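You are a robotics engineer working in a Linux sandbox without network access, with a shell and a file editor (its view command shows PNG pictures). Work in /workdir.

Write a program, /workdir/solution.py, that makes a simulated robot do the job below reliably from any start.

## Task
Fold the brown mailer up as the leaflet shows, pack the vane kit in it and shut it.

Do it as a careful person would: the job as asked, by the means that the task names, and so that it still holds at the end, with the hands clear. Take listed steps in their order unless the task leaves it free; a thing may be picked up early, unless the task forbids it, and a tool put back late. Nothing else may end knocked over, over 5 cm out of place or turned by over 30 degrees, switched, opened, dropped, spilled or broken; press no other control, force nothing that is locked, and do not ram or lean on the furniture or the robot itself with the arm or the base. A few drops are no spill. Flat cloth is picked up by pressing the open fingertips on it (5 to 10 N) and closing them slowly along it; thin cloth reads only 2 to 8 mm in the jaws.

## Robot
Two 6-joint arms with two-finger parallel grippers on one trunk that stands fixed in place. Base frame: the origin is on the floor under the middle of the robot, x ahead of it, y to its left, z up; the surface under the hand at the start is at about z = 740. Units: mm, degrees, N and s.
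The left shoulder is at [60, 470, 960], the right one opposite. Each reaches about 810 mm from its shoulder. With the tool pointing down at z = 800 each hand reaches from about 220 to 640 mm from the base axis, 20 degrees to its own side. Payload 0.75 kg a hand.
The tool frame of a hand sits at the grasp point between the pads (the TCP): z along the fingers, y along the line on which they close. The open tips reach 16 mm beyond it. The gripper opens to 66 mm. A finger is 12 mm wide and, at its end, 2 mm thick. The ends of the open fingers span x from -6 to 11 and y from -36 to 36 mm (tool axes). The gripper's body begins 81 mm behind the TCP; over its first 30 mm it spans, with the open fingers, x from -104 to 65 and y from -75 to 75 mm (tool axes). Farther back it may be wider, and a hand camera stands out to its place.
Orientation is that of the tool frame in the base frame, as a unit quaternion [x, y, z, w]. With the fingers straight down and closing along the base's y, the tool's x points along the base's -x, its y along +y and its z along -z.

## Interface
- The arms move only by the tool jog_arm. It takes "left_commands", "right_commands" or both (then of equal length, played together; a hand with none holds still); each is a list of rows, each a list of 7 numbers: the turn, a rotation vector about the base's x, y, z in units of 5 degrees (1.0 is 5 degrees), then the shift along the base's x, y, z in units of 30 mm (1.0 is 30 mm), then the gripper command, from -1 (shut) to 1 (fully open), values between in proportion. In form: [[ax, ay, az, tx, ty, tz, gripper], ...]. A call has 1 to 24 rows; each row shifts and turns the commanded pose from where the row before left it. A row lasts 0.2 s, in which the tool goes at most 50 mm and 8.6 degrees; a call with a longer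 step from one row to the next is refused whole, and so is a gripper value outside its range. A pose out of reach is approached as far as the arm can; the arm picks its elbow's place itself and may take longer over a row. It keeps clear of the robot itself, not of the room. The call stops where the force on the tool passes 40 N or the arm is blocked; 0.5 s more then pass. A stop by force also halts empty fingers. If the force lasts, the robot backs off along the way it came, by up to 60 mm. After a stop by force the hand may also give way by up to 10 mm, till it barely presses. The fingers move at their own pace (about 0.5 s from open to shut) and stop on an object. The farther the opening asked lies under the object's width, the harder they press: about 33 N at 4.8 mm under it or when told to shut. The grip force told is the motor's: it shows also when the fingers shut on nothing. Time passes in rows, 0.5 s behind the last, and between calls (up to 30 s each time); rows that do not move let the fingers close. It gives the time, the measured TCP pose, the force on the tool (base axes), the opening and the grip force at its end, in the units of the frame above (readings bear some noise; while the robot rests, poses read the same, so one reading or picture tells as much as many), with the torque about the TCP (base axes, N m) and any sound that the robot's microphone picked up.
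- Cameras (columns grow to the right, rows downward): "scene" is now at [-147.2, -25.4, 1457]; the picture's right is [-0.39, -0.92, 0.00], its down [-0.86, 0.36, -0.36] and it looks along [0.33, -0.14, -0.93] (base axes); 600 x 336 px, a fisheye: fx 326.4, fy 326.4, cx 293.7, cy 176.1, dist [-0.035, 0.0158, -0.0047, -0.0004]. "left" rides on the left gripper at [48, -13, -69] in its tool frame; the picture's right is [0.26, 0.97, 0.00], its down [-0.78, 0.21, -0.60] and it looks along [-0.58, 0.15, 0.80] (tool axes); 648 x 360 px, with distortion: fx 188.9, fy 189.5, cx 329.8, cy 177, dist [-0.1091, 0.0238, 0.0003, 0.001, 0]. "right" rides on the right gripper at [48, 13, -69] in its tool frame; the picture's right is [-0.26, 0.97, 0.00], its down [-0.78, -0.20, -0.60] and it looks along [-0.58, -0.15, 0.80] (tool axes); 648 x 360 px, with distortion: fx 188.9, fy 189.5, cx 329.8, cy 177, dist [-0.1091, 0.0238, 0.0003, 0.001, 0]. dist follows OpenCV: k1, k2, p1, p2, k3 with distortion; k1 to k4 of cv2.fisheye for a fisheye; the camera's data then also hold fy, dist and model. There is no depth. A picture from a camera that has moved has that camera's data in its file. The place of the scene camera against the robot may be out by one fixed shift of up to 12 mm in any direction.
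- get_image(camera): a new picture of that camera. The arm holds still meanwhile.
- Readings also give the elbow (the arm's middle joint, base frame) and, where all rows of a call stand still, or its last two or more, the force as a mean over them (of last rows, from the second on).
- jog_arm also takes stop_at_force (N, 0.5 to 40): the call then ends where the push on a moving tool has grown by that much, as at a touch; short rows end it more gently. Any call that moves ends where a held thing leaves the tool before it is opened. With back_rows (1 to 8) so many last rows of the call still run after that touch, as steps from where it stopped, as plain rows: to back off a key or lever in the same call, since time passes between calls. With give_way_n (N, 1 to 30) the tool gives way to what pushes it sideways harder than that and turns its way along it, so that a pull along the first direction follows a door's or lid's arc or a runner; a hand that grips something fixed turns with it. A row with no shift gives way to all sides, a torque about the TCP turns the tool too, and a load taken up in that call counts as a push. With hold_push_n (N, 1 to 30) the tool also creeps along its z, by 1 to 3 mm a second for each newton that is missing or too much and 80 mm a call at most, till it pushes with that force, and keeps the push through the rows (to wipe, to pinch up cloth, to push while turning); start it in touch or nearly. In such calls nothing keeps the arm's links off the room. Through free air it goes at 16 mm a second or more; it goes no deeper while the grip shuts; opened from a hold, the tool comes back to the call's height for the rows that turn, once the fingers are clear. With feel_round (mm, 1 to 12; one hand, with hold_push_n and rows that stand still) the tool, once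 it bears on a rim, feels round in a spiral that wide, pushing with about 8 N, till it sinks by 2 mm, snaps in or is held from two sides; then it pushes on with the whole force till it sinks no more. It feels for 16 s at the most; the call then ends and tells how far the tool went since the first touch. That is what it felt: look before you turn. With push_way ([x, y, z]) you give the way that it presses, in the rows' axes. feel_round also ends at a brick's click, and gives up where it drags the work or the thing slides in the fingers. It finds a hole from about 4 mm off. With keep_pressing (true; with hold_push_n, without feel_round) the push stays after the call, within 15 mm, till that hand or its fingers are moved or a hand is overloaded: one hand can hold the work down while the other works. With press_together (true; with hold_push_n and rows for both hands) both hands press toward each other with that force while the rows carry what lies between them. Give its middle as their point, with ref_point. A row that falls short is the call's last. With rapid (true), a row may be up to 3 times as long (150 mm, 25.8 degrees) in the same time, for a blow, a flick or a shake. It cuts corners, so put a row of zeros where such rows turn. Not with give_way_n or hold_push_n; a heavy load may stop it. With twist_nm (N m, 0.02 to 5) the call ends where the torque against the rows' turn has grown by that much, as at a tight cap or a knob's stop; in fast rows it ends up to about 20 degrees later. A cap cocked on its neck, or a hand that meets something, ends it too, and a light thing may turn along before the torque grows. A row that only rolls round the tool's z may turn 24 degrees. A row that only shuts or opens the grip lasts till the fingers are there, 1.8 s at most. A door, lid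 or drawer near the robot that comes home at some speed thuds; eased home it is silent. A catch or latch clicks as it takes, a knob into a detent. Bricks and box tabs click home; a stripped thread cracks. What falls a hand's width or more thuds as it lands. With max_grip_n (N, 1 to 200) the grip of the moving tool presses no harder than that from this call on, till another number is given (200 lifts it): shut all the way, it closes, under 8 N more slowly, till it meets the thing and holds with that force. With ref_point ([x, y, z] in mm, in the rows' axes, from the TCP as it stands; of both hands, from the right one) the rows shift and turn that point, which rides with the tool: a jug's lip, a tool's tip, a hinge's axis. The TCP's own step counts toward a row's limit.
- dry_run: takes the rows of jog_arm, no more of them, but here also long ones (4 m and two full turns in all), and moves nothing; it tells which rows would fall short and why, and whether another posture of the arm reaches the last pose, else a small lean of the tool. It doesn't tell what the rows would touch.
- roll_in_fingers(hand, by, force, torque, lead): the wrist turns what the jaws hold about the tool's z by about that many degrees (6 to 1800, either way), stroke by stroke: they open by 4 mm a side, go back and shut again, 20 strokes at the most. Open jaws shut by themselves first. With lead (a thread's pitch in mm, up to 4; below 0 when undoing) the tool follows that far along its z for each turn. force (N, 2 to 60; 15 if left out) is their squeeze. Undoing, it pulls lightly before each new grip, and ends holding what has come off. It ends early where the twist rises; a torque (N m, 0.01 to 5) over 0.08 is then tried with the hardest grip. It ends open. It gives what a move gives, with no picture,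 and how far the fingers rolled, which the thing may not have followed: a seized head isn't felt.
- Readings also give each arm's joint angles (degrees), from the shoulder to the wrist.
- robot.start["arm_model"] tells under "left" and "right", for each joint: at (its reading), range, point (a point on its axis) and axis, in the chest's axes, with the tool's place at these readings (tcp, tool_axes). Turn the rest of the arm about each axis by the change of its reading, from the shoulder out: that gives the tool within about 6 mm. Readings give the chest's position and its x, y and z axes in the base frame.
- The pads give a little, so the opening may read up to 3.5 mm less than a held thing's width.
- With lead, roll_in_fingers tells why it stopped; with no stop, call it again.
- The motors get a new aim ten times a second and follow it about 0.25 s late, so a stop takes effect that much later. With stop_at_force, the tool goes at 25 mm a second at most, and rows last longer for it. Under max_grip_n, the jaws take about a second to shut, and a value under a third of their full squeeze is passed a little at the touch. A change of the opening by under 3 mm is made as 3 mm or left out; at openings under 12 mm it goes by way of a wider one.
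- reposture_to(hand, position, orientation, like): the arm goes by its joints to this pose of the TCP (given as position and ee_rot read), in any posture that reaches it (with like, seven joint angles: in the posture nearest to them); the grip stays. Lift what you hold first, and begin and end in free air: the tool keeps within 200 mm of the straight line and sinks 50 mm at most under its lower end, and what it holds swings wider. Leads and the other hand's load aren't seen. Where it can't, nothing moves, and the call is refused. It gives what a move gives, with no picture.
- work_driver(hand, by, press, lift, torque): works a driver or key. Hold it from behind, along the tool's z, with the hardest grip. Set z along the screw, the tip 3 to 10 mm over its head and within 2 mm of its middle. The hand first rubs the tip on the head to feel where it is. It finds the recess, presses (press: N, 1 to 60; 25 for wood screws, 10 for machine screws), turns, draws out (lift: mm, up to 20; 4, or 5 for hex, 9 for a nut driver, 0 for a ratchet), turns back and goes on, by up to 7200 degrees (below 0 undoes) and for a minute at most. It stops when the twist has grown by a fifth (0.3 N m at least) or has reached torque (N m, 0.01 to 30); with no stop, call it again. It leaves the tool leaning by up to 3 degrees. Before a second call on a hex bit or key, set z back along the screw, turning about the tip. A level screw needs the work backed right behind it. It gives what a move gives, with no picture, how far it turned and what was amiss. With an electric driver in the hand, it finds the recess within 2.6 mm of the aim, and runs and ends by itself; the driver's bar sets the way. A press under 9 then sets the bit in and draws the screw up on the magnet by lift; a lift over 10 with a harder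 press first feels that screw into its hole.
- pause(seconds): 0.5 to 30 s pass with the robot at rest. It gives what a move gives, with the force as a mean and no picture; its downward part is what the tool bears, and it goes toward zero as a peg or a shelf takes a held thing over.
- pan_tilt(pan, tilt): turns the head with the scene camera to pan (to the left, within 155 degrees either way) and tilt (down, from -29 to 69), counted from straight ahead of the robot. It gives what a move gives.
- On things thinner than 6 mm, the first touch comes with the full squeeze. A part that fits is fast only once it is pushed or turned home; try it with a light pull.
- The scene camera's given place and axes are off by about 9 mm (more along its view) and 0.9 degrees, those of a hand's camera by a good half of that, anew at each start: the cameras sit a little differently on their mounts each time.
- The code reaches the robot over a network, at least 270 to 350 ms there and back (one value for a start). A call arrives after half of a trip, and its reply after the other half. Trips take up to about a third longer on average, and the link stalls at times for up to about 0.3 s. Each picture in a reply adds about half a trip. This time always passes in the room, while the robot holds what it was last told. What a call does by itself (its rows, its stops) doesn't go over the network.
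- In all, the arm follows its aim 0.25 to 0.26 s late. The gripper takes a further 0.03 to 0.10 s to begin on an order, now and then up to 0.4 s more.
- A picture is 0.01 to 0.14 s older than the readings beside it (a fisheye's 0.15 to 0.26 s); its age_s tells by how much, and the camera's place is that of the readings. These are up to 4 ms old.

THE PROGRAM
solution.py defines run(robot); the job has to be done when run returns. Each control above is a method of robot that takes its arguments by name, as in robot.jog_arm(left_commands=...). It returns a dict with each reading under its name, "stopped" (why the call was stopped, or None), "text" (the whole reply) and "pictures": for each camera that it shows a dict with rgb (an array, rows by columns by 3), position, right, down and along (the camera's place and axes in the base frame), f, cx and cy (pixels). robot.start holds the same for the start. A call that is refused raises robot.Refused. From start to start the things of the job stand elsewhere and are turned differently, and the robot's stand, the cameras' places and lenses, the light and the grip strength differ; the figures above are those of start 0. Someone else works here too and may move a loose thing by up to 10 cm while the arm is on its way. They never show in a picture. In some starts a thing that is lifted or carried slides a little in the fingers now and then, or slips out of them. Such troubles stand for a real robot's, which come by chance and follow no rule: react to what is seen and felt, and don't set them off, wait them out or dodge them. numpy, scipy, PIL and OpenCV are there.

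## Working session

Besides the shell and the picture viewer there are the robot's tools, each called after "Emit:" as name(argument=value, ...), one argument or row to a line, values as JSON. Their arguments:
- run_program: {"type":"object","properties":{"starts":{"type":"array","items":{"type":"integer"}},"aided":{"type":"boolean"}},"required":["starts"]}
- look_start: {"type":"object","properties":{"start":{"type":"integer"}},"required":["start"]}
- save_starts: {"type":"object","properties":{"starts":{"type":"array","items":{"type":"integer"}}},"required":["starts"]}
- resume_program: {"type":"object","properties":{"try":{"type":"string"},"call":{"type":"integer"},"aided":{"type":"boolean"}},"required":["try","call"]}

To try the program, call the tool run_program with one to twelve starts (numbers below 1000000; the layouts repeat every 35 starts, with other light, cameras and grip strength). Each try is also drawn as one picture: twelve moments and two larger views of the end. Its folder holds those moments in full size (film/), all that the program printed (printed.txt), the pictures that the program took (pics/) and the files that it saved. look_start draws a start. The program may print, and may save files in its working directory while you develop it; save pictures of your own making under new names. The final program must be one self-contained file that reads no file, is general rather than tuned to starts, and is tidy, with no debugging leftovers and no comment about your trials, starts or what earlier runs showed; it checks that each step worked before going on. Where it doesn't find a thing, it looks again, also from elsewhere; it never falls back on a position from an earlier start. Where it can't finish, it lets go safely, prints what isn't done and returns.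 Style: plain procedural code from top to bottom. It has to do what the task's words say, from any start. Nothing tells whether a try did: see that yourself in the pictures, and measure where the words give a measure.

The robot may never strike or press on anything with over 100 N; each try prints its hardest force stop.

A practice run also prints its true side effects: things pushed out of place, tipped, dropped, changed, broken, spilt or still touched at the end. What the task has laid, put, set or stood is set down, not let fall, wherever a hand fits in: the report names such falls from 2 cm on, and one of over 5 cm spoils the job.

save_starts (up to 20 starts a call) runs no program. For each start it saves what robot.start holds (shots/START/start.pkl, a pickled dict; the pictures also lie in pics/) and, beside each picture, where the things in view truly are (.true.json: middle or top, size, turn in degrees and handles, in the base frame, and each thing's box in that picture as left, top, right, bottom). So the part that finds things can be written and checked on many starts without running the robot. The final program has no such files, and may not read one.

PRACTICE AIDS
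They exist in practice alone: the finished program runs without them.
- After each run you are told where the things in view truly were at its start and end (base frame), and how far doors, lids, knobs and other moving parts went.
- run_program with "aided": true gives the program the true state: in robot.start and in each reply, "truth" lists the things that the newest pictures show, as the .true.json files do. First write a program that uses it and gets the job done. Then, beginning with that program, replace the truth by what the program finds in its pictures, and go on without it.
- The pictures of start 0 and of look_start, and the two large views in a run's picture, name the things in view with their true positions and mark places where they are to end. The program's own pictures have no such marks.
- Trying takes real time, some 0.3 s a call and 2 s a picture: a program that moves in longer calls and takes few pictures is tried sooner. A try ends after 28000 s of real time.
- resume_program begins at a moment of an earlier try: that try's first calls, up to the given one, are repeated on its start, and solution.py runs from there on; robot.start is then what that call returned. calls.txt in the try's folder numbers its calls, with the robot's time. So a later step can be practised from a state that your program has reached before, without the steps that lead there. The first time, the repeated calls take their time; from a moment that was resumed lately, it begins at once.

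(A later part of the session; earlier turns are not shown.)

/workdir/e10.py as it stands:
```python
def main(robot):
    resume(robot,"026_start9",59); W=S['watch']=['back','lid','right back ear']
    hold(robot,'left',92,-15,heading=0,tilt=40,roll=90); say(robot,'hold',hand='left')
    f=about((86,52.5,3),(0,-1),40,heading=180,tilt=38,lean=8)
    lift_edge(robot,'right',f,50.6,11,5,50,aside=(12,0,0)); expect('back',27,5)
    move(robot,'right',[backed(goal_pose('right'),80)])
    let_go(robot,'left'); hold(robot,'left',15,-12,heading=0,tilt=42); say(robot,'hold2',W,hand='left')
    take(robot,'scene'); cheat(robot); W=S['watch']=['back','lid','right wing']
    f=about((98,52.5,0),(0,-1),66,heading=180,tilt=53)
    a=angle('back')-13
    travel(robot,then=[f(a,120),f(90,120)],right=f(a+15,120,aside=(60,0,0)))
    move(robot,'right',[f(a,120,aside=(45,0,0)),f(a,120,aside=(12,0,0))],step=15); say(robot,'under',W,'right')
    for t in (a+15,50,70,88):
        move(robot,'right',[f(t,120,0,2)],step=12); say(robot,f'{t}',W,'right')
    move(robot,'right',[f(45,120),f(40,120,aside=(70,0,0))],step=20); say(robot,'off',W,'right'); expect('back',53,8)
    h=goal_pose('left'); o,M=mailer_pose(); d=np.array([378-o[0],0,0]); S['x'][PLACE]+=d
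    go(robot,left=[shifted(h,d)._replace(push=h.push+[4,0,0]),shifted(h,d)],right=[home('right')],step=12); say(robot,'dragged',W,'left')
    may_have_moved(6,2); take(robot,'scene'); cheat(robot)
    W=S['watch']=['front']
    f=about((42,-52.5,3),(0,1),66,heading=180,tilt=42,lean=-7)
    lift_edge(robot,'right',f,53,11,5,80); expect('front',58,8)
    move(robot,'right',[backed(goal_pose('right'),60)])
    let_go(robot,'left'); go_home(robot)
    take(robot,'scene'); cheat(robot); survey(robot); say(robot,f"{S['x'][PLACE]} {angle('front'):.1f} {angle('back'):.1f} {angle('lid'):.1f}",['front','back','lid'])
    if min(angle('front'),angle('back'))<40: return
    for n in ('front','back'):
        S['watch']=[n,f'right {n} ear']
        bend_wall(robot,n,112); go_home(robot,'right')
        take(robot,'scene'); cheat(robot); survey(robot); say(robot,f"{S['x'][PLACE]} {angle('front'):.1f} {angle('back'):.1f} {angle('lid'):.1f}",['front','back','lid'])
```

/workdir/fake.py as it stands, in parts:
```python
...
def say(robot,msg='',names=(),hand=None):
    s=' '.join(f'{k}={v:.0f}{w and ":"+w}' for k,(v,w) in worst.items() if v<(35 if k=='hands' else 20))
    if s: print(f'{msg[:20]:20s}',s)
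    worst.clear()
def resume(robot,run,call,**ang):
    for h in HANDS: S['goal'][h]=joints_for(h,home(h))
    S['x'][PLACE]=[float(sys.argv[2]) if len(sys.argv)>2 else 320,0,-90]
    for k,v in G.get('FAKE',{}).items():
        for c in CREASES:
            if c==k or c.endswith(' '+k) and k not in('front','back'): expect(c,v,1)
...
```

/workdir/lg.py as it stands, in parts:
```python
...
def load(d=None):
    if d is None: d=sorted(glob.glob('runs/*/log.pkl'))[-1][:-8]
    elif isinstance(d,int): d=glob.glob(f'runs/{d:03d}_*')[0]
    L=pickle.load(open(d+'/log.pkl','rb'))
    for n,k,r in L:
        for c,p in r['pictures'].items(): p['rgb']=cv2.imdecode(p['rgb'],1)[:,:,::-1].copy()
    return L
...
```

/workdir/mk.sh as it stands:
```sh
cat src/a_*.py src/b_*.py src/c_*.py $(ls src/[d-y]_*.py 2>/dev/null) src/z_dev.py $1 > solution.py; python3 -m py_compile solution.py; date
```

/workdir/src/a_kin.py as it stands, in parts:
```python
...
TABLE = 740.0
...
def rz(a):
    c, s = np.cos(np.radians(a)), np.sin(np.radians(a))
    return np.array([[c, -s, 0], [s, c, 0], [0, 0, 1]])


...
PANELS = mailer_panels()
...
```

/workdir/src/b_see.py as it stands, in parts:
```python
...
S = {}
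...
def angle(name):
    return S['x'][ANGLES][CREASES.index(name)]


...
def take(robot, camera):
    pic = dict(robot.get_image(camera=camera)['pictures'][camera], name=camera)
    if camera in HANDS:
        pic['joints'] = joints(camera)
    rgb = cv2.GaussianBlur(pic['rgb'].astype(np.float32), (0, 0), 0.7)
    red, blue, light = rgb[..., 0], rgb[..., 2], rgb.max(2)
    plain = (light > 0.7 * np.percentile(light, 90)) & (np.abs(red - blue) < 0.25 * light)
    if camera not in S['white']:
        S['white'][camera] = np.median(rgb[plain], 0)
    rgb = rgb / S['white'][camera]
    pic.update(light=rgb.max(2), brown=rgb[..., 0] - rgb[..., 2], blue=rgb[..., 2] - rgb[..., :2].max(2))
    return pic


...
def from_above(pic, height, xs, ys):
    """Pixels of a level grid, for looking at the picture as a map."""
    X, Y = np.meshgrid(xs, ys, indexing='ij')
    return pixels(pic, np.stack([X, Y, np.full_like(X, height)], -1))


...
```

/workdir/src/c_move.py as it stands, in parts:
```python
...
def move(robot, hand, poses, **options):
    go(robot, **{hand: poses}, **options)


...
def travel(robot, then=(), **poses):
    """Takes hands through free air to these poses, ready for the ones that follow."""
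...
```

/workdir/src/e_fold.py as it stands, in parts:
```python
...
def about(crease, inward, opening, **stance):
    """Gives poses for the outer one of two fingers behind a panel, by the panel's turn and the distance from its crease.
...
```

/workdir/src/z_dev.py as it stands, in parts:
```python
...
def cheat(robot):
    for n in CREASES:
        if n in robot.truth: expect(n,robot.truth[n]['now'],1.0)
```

Emit:
resume_program(
  try="026_start9",
  call=59,
  aided=true,
)

```text
start 9: the program ran to its end; ended at 145 s after 24 calls; force stops 1, the hardest at 40 N; side effects: vk box is still touched; picture: runs/028_start9/film.png
truly, at the start (base frame, mm): brown mailer middle [349.0, 27.0, 741.0], turned -67.0 degrees; vane kit middle [481.0, -197.0, 753.0], turned -141.0 degrees; brown mailer inside top [352.0, 29.0, 743.0], turned -67.0 degrees; brown mailer right front ear middle [319.0, -102.0, 741.0], turned to -0.0 degrees (shut 90.0, open 0.0); brown mailer left outer wall middle [304.0, 133.0, 741.0], turned to -0.0 degrees (shut 90.0, open 0.0); brown mailer left wall top middle [292.0, 160.0, 741.0], turned to 0.0 degrees (shut 90.0, open 0.0); brown mailer left back ear middle [378.0, 156.0, 741.0], turned to 0.0 degrees (shut 90.0, open 0.0); brown mailer left inner wall middle [281.0, 187.0, 741.0], turned to 0.0 degrees (shut 90.0, open 0.0); brown mailer right wall top middle [405.0, -106.0, 741.0], turned to 0.0 degrees (shut 90.0, open 0.0); brown mailer right inner wall middle [416.0, -133.0, 741.0], turned to 0.0 degrees (shut 90.0, open 0.0); brown mailer right outer wall middle [393.0, -79.0, 741.0], turned to -0.0 degrees (shut 90.0, open 0.0); brown mailer left front ear middle [235.0, 96.0, 741.0], turned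 to -0.0 degrees (shut 90.0, open 0.0); brown mailer back wall middle [422.0, 58.0, 741.0], turned to -0.0 degrees (shut 90.0, open 0.0); brown mailer front wall middle [276.0, -4.0, 741.0], turned to 0.0 degrees (shut 90.0, open 0.0); brown mailer left lid wing middle [456.0, 177.0, 741.0], turned to 0.0 degrees (shut 90.0, open 0.0); brown mailer right back ear middle [462.0, -42.0, 741.0], turned to 0.0 degrees (shut 90.0, open 0.0)
truly, at the end (base frame, mm): brown mailer middle [316.0, -3.0, 741.0], turned -89.0 degrees; vane kit middle [476.0, -335.0, 753.0], turned -155.0 degrees; brown mailer inside top [320.0, -3.0, 743.0], turned -89.0 degrees; brown mailer right lid wing middle [473.0, -97.0, 759.0], turned to 0.1 degrees (shut 90.0, open 0.0); brown mailer front wall middle [237.0, -4.0, 742.0], turned to 0.0 degrees (shut 90.0, open 0.0); brown mailer back wall middle [395.0, -2.0, 746.0], turned to 10.1 degrees (shut 90.0, open 0.0); brown mailer right back ear middle [395.0, -109.0, 746.0], turned to -0.3 degrees (shut 90.0, open 0.0); brown mailer right outer wall middle [318.0, -118.0, 742.0], turned to 0.0 degrees (shut 90.0, open 0.0); brown mailer left outer wall middle [314.0, 112.0, 742.0], turned to 0.0 degrees (shut 90.0, open 0.0); brown mailer right front ear middle [240.0, -112.0, 742.0], turned to 0.2 degrees (shut 90.0, open 0.0); brown mailer left front ear middle [236.0, 103.0, 742.0], turned to 0.0 degrees (shut 90.0, open 0.0); brown mailer right wall top middle [318.0, -148.0, 742.0], turned to -0.0 degrees (shut 90.0, open 0.0); brown mailer left wall top middle [313.0, 142.0, 742.0], turned to -0.1 degrees (shut 90.0, open 0.0); brown mailer right inner wall middle [319.0, -177.0, 742.0], turned to 0.1 degrees (shut 90.0, open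 0.0); brown mailer lid middle [471.0, -1.0, 759.0], turned to -0.9 degrees (shut 90.0, open 0.0); brown mailer tuck flap middle [543.0, 1.0, 771.0], turned to -0.0 degrees (shut 90.0, open 0.0)
truly, parts that move: brown mailer right front ear turns from 90 (shut) to 0 (open) degrees: -0 at the start, -0 to 0.2 on the way, 0.2 at the end; brown mailer left outer wall turns from 90 (shut) to 0 (open) degrees: -0 at the start, -0 to -0 on the way, 0 at the end; brown mailer left wall top turns from 90 (shut) to 0 (open) degrees: 0 at the start, -0.1 to 0 on the way, -0.1 at the end; brown mailer left back ear turns from 90 (shut) to 0 (open) degrees: 0 at the start, 0 to 0 on the way, 0 at the end; brown mailer left inner wall turns from 90 (shut) to 0 (open) degrees: 0 at the start, 0 to 0.1 on the way, 0.1 at the end; brown mailer right wall top turns from 90 (shut) to 0 (open) degrees: 0 at the start, -0.1 to 0 on the way, -0 at the end; brown mailer right inner wall turns from 90 (shut) to 0 (open) degrees: 0 at the start, 0 to 0.1 on the way, 0.1 at the end; brown mailer right outer wall turns from 90 (shut) to 0 (open) degrees: -0 at the start, -0 to 0.2 on the way, 0 at the end
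[62] hold  M322,-3,-89,0 tip[ 94.3 -15.7   7.2] lag[ 2.3 -0.7  3. ] F[-4.8, 7.7, 16.5]
[66] ready  M322,-4,-89,0 tip[97.3 89.8 15.5] lag[-0.7  0.5 -0.3] F[-2.7, -1.9, 2.0]
[68] pushed  M324,-4,-89,0 tip[89.2 85.2  7.7] lag[3.2 1.9 0.2] F[3.8, -11.7, 15.4]
[70] 10 back=4 lid=0 right back ear=1 M323,-4,-89,0 tip[88.2 83.2 11.4] lag[ 2.2 -1.2 -4.9] F[17.6, 1.9, -3.2]
[71] 20 back=12 lid=0 right back ear=7 M323,-4,-89,0 tip[88.6 81.2 19.7] lag[ 2.6 -0.9 -5.1] F[18.3, 2.2, -4.7]
[72] 30 back=19 lid=0 right back ear=11 M320,-5,-89,0 tip[89.  76.4 26.2] lag[ 3.  -2.  -6.6] F[16.7, 1.6, -2.9]
[73] 40 back=29 lid=-0 right back ear=11 M317,-5,-89,0 tip[89.2 70.3 33.3] lag[ 3.2 -3.1 -6.7] F[17.6, 1.5, -0.6]
[74] 50 back=38 lid=-0 right back ear=11 M316,-5,-89,0 tip[88.9 64.7 40.3] lag[ 2.9 -2.4 -5.9] F[15.2, 2.5, 2.5]
[75] lifted back=9 lid=-1 right back ear=-0 M316,-5,-89,0 tip[86.7 67.8 59.2] lag[ 0.7 -1.2 -4.3] F[-0.9, 0.4, -4.3]
[80] hold2 back=10 lid=-1 right back ear=-0 M316,-3,-89,0 tip[16.9 -9.5  9.8] lag[1.9 2.5 5.6] F[-3.7, 2.4, 16.5]
TROUBLE stopped in row 5 (right hand): the force on the tool passed its limit at 40 N (the readings are from after the stop); the commanded pose is now the measured one
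```

```bash
cd /workdir && python3 - <<'E'
s=open('e10.py').read()
s=s.replace("a=angle('back')-13","a=max(angle('back')-13,4)").replace('resume(robot,"026_start9",59)','resume(robot,"028_start9",80)')
L=s.splitlines()
L=[L[0],L[1]]+L[7:]
open('e12.py','w').write('\n'.join(L)+'\n')
E
cat e12.py | head -8; tail -5 runs/028_start9/calls.txt | cut -c1-150; sh mk.sh e12.py
```

```text
def main(robot):
    resume(robot,"028_start9",80); W=S['watch']=['back','lid','right back ear']
    take(robot,'scene'); cheat(robot); W=S['watch']=['back','lid','right wing']
    f=about((98,52.5,0),(0,-1),66,heading=180,tilt=53)
    a=max(angle('back')-13,4)
    travel(robot,then=[f(a,120),f(90,120)],right=f(a+15,120,aside=(60,0,0)))
    move(robot,'right',[f(a,120,aside=(45,0,0)),f(a,120,aside=(12,0,0))],step=15); say(robot,'under',W,'right')
    for t in (a+15,50,70,88):
79 137.7 s jog_arm
80 139.3 s jog_arm
81 139.8 s get_image
82 142.5 s jog_arm
83 144.3 s jog_arm
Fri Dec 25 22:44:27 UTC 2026
```

Emit:
resume_program(
  try="028_start9",
  call=80,
  aided=true,
)

```text
start 9: the program ran to its end; ended at 171 s after 16 calls; force stops 1, the hardest at 40 N; side effects: vk box is still touched; picture: runs/029_start9/film.png
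truly, at the start (base frame, mm): brown mailer middle [349.0, 27.0, 741.0], turned -67.0 degrees; vane kit middle [481.0, -197.0, 753.0], turned -141.0 degrees; brown mailer inside top [352.0, 29.0, 743.0], turned -67.0 degrees; brown mailer right front ear middle [319.0, -102.0, 741.0], turned to -0.0 degrees (shut 90.0, open 0.0); brown mailer left outer wall middle [304.0, 133.0, 741.0], turned to -0.0 degrees (shut 90.0, open 0.0); brown mailer left wall top middle [292.0, 160.0, 741.0], turned to 0.0 degrees (shut 90.0, open 0.0); brown mailer left back ear middle [378.0, 156.0, 741.0], turned to 0.0 degrees (shut 90.0, open 0.0); brown mailer left inner wall middle [281.0, 187.0, 741.0], turned to 0.0 degrees (shut 90.0, open 0.0); brown mailer right wall top middle [405.0, -106.0, 741.0], turned to 0.0 degrees (shut 90.0, open 0.0); brown mailer right inner wall middle [416.0, -133.0, 741.0], turned to 0.0 degrees (shut 90.0, open 0.0); brown mailer right outer wall middle [393.0, -79.0, 741.0], turned to -0.0 degrees (shut 90.0, open 0.0); brown mailer left front ear middle [235.0, 96.0, 741.0], turned to -0.0 degrees (shut 90.0, open 0.0); brown mailer back wall middle [422.0, 58.0, 741.0], turned to -0.0 degrees (shut 90.0, open 0.0); brown mailer front wall middle [276.0, -4.0, 741.0], turned to 0.0 degrees (shut 90.0, open 0.0); brown mailer left lid wing middle [456.0, 177.0, 741.0], turned to 0.0 degrees (shut 90.0, open 0.0); brown mailer right back ear middle [462.0, -42.0, 741.0], turned to 0.0 degrees (shut 90.0, open 0.0)
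truly, at the end (base frame, mm): brown mailer middle [366.0, -6.0, 741.0], turned -85.0 degrees; vane kit middle [476.0, -335.0, 753.0], turned -155.0 degrees; brown mailer inside top [370.0, -6.0, 743.0], turned -85.0 degrees; brown mailer front wall middle [288.0, -13.0, 742.0], turned to 0.0 degrees (shut 90.0, open 0.0); brown mailer right front ear middle [299.0, -120.0, 742.0], turned to 0.2 degrees (shut 90.0, open 0.0); brown mailer back wall middle [443.0, 1.0, 752.0], turned to 23.3 degrees (shut 90.0, open 0.0); brown mailer right outer wall middle [377.0, -121.0, 742.0], turned to 0.1 degrees (shut 90.0, open 0.0); brown mailer left outer wall middle [356.0, 108.0, 742.0], turned to 0.9 degrees (shut 90.0, open 0.0); brown mailer right wall top middle [379.0, -151.0, 742.0], turned to -0.0 degrees (shut 90.0, open 0.0); brown mailer right back ear middle [451.0, -107.0, 751.0], turned to -0.3 degrees (shut 90.0, open 0.0); brown mailer left front ear middle [280.0, 94.0, 742.0], turned to 0.0 degrees (shut 90.0, open 0.0); brown mailer left back ear middle [432.0, 108.0, 751.0], turned to 0.0 degrees (shut 90.0, open 0.0); brown mailer right inner wall middle [382.0, -180.0, 742.0], turned to 0.1 degrees (shut 90.0, open 0.0); brown mailer left wall top middle [354.0, 138.0, 742.0], turned to -0.1 degrees (shut 90.0, open 0.0); brown mailer lid middle [514.0, 7.0, 782.0], turned to -0.4 degrees (shut 90.0, open 0.0); brown mailer right lid wing middle [520.0, -87.0, 791.0], turned to 27.5 degrees (shut 90.0, open 0.0)
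truly, parts that move: brown mailer right front ear turns from 90 (shut) to 0 (open) degrees: -0 at the start, -0 to 0.2 on the way, 0.2 at the end; brown mailer left outer wall turns from 90 (shut) to 0 (open) degrees: -0 at the start, -0 to 0.9 on the way, 0.9 at the end; brown mailer left wall top turns from 90 (shut) to 0 (open) degrees: 0 at the start, -0.1 to 0 on the way, -0.1 at the end; brown mailer left back ear turns from 90 (shut) to 0 (open) degrees: 0 at the start, 0 to 0 on the way, 0 at the end; brown mailer left inner wall turns from 90 (shut) to 0 (open) degrees: 0 at the start, 0 to 0.1 on the way, 0.1 at the end; brown mailer right wall top turns from 90 (shut) to 0 (open) degrees: 0 at the start, -0.1 to 0 on the way, -0 at the end; brown mailer right inner wall turns from 90 (shut) to 0 (open) degrees: 0 at the start, 0 to 0.1 on the way, 0.1 at the end; brown mailer right outer wall turns from 90 (shut) to 0 (open) degrees: -0 at the start, -0 to 0.3 on the way, 0.1 at the end
[83] under back=10 lid=-1 right wing=-2 M316,-3,-89,0 tip[114.2 143.6   6. ] lag[ 4.2  4.4 -2.4] F[-3.8, -6.3, 2.9]
[84] 19 back=20 lid=2 right wing=8 M317,-2,-86,0 tip[104.5 139.4  37.8] lag[ 6.5  6.5 -1.3] F[5.5, -3.8, -3.5]
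[85] 50 back=37 lid=8 right wing=40 M317,-2,-86,0 tip[98.3 96.6 89.5] lag[ 0.3 -0.  -2.4] F[5.5, -0.3, -4.4]
[86] 70 back=55 lid=8 right wing=47 M317,-2,-86,0 tip[ 97.9  59.7 110.5] lag[-0.1 -0.8 -2.3] F[5.6, 0.3, -3.2]
[87] 88 back=41 lid=0 right wing=38 M317,-2,-86,0 tip[ 97.6  22.6 119. ] lag[-0.4 -1.1 -1. ] F[4.3, 2.1, -2.3]
[88] off back=22 lid=-0 right wing=28 M317,-2,-86,0 tip[168.  112.8  77. ] lag[ 0.   1.4 -0.2] F[3.9, 2.2, -3.3]
[89] dragged back=23 lid=-0 right wing=28 M364,-6,-86,0 tip[ 19.7 -14.4   9.6] lag[ 4.7 -2.4  5.4] F[-5.8, 5.5, 19.1]
[94] ready  M364,-6,-86,0 tip[ 41.  -80.   17.6] lag[-1.  -1.2  0.6] F[-1.3, -2.5, 3.0]
TROUBLE stopped in row 6 (left hand): the force on the tool passed its limit at 40 N (the readings are from after the stop); the commanded pose is now the measured one
```

```bash
cd /workdir && cat > e12.py <<'E'
FAKE={'back':10}
def main(robot):
    resume(robot,"028_start9",80)
    take(robot,'scene'); cheat(robot); W=S['watch']=['back','lid','tuck','right wing']
    f=about((52,52.5,0),(0,-1),0,heading=175,tilt=53)
    a=max(angle('back')-7,3.5); r=172
    travel(robot,then=[f(a,r),f(90,r)],right=f(a+10,r,aside=(90,0,0)))
    move(robot,'right',[f(a,r,aside=(45,0,0)),f(a,r,aside=(12,0,0))],step=15); say(robot,'under',W,'right')
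    def arc(t0,t1): move(robot,'right',[f(t,r-6*t/90) for t in np.linspace(t0,t1,int(abs(t1-t0)/12)+2)[1:]],step=18)
    def look(m): take(robot,'scene'); say(robot,m,W,'right')
    arc(a,60); look('60'); arc(60,15); look('rel')
    arc(15,60); robot.pause(seconds=8); look('60 long'); arc(60,15); look('rel'); robot.pause(seconds=8); look('rel long')
    arc(15,90); look('90'); arc(90,35); look('rel')
E
python3 fake.py e12.py; sh mk.sh e12.py; python3 - <<'E'
import json,glob
for s in range(35):
    T=json.load(open(glob.glob(f'/workdir/shots/{s}/pics/*scene.true.json')[0]))
    T=T if isinstance(T,list) else T.get('things',T)
    m=[t for t in T if t['name']=='brown mailer']
    print(s,[(t['centre'][:2],t['yaw']) for t in m],end='; ')
E
```

```text
under                r.table=13:cam
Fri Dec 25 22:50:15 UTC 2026
0 [([328.0, 169.0], -96.0)]; 1 [([231.0, 85.0], -90.0)]; 2 [([334.0, 81.0], -107.0)]; 3 [([278.0, -43.0], 29.0)]; 4 [([290.0, 194.0], -100.0)]; 5 [([296.0, 237.0], -97.0)]; 6 [([320.0, 171.0], -94.0)]; 7 [([339.0, 241.0], -85.0)]; 8 [([308.0, 133.0], -65.0)]; 9 [([349.0, 27.0], -67.0)]; 10 [([424.0, 195.0], -61.0)]; 11 [([389.0, 185.0], -20.0)]; 12 [([386.0, 85.0], -106.0)]; 13 [([274.0, 233.0], -73.0)]; 14 [([335.0, 173.0], -30.0)]; 15 [([292.0, 192.0], -104.0)]; 16 [([435.0, 238.0], -41.0)]; 17 [([389.0, 182.0], -6.0)]; 18 [([258.0, 177.0], -127.0)]; 19 [([346.0, 269.0], -40.0)]; 20 [([398.0, 128.0], -135.0)]; 21 [([342.0, 123.0], -51.0)]; 22 [([343.0, 30.0], -55.0)]; 23 [([338.0, 181.0], -100.0)]; 24 [([365.0, 245.0], -30.0)]; 25 [([255.0, 95.0], -95.0)]; 26 [([452.0, 188.0], -62.0)]; 27 [([343.0, 104.0], -82.0)]; 28 [([302.0, 135.0], -94.0)]; 29 [([321.0, 88.0], -60.0)]; 30 [([345.0, 264.0], -134.0)]; 31 [([350.0, 239.0], -99.0)]; 32 [([421.0, 249.0], -123.0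)]; 33 [([366.0, 116.0], -88.0)]; 34 [([410.0, 178.0], -31.0)]; 
```

Emit:
resume_program(
  try="028_start9",
  call=80,
  aided=true,
)

```text
start 9: the program ran to its end; ended at 185 s after 18 calls; force stops 0; side effects: vk box is still touched; picture: runs/030_start9/film.png
truly, at the start (base frame, mm): brown mailer middle [349.0, 27.0, 741.0], turned -67.0 degrees; vane kit middle [481.0, -197.0, 753.0], turned -141.0 degrees; brown mailer inside top [352.0, 29.0, 743.0], turned -67.0 degrees; brown mailer right front ear middle [319.0, -102.0, 741.0], turned to -0.0 degrees (shut 90.0, open 0.0); brown mailer left outer wall middle [304.0, 133.0, 741.0], turned to -0.0 degrees (shut 90.0, open 0.0); brown mailer left wall top middle [292.0, 160.0, 741.0], turned to 0.0 degrees (shut 90.0, open 0.0); brown mailer left back ear middle [378.0, 156.0, 741.0], turned to 0.0 degrees (shut 90.0, open 0.0); brown mailer left inner wall middle [281.0, 187.0, 741.0], turned to 0.0 degrees (shut 90.0, open 0.0); brown mailer right wall top middle [405.0, -106.0, 741.0], turned to 0.0 degrees (shut 90.0, open 0.0); brown mailer right inner wall middle [416.0, -133.0, 741.0], turned to 0.0 degrees (shut 90.0, open 0.0); brown mailer right outer wall middle [393.0, -79.0, 741.0], turned to -0.0 degrees (shut 90.0, open 0.0); brown mailer left front ear middle [235.0, 96.0, 741.0], turned to -0.0 degrees (shut 90.0, open 0.0); brown mailer back wall middle [422.0, 58.0, 741.0], turned to -0.0 degrees (shut 90.0, open 0.0); brown mailer front wall middle [276.0, -4.0, 741.0], turned to 0.0 degrees (shut 90.0, open 0.0); brown mailer left lid wing middle [456.0, 177.0, 741.0], turned to 0.0 degrees (shut 90.0, open 0.0); brown mailer right back ear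 middle [462.0, -42.0, 741.0], turned to 0.0 degrees (shut 90.0, open 0.0)
truly, at the end (base frame, mm): brown mailer middle [321.0, -1.0, 741.0], turned -82.0 degrees; vane kit middle [476.0, -335.0, 753.0], turned -155.0 degrees; brown mailer inside top [325.0, -1.0, 743.0], turned -82.0 degrees; brown mailer right lid wing middle [477.0, -77.0, 790.0], turned to 0.0 degrees (shut 90.0, open 0.0); brown mailer front wall middle [243.0, -11.0, 742.0], turned to 0.3 degrees (shut 90.0, open 0.0); brown mailer back wall middle [396.0, 9.0, 754.0], turned to 27.5 degrees (shut 90.0, open 0.0); brown mailer tuck flap middle [529.0, 26.0, 824.0], turned to 0.5 degrees (shut 90.0, open 0.0); brown mailer right outer wall middle [336.0, -115.0, 741.0], turned to 0.0 degrees (shut 90.0, open 0.0); brown mailer lid middle [464.0, 18.0, 790.0], turned to 0.3 degrees (shut 90.0, open 0.0); brown mailer left outer wall middle [306.0, 113.0, 742.0], turned to 0.6 degrees (shut 90.0, open 0.0); brown mailer right front ear middle [258.0, -118.0, 742.0], turned to 0.2 degrees (shut 90.0, open 0.0); brown mailer right back ear middle [409.0, -98.0, 753.0], turned to -0.3 degrees (shut 90.0, open 0.0); brown mailer left front ear middle [230.0, 96.0, 742.0], turned to 0.1 degrees (shut 90.0, open 0.0); brown mailer right wall top middle [340.0, -145.0, 742.0], turned to -0.0 degrees (shut 90.0, open 0.0); brown mailer left back ear middle [381.0, 116.0, 753.0], turned to 0.0 degrees (shut 90.0, open 0.0); brown mailer left wall top middle [302.0, 143.0, 742.0], turned to -0.1 degrees (shut 90.0, open 0.0)
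truly, parts that move: brown mailer right front ear turns from 90 (shut) to 0 (open) degrees: -0 at the start, -0 to 0.2 on the way, 0.2 at the end; brown mailer left outer wall turns from 90 (shut) to 0 (open) degrees: -0 at the start, -0 to 0.8 on the way, 0.6 at the end; brown mailer left wall top turns from 90 (shut) to 0 (open) degrees: 0 at the start, -0.1 to 0 on the way, -0.1 at the end; brown mailer left back ear turns from 90 (shut) to 0 (open) degrees: 0 at the start, 0 to 0 on the way, 0 at the end; brown mailer left inner wall turns from 90 (shut) to 0 (open) degrees: 0 at the start, 0 to 0 on the way, 0 at the end; brown mailer right wall top turns from 90 (shut) to 0 (open) degrees: 0 at the start, 0 to 0 on the way, -0 at the end; brown mailer right inner wall turns from 90 (shut) to 0 (open) degrees: 0 at the start, 0 to 0.1 on the way, 0.1 at the end; brown mailer right outer wall turns from 90 (shut) to 0 (open) degrees: -0 at the start, -0 to -0 on the way, 0 at the end
[83] under back=10 lid=-1 tuck=-0 right wing=0 M316,-3,-89,0 tip[ 64.9 225.5   6.8] lag[ 0.9  1.3 -3.7] F[-4.4, -2.3, 2.0]
[85] 60 back=56 lid=10 tuck=0 right wing=0 M318,-2,-86,0 tip[ 58.5 139.4 133.7] lag[  6.5   2.9 -11.8] F[4.8, 0.3, -4.8]
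[87] rel back=24 lid=1 tuck=1 right wing=0 M319,-1,-85,0 tip[ 51.1 217.9  43.3] lag[-0.9  0.2 -1. ] F[-4.7, -3.4, 1.6]
[90] 60 long back=59 lid=7 tuck=1 right wing=0 M320,-1,-84,0 tip[ 56.1 137.7 137.4] lag[ 4.1  1.2 -8.1] F[5.9, -0.5, -5.6]
[92] rel back=27 lid=0 tuck=1 right wing=0 M321,-1,-82,0 tip[ 52.4 217.7  44.6] lag[0.4 0.  0.4] F[-4.9, -2.0, 2.3]
[94] rel long back=27 lid=0 tuck=1 right wing=0 M321,-1,-82,0 tip[ 52.4 217.7  44.6] lag[0.4 0.  0.4] F[-4.9, -2.0, 2.3]
[96] 90 back=28 lid=0 tuck=1 right wing=0 M321,-1,-82,0 tip[ 50.2  50.3 171.6] lag[-1.8 -2.2  5.6] F[3.6, 2.6, -1.5]
[98] rel back=28 lid=0 tuck=1 right wing=0 M321,-1,-82,0 tip[ 52.4 191.   97.3] lag[ 0.4 -0.5 -0. ] F[-5.4, -1.8, 1.5]
```

```bash
cd /workdir && cat > topall.py <<'E'
from clear import *
import glob
acc=[]
xs,ys=np.arange(800,100,-4.),np.arange(650,-650,-4.)
for s in range(35):
    st=pickle.load(open(f'/workdir/shots/{s}/start.pkl','rb')); pic=dict(st['pictures']['scene'],name='scene')
    uv=from_above(pic,TABLE,xs,ys).astype(np.float32)
    im=cv2.remap(pic['rgb'],uv[...,0],uv[...,1],cv2.INTER_LINEAR)
    for pl,c in (((360,-40,-30),(255,0,0)),):
        for k,(_,_,_,ol) in PANELS.items():
            P=np.array([rz(pl[2])[:2,:2]@p+pl[:2] for p in np.array(ol,float)])
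            cv2.polylines(im,[np.c_[(650-P[:,1])/4,(800-P[:,0])/4].astype(np.int32)],True,c,1)
    cv2.putText(im,str(s),(2,14),0,0.5,(0,0,255),1)
    acc.append(im)
im=np.vstack([np.hstack(acc[i*5:i*5+5]) for i in range(7)])
cv2.imwrite('v/topall.png',im[...,::-1])
E
python3 topall.py
```

```text
(no output)
```

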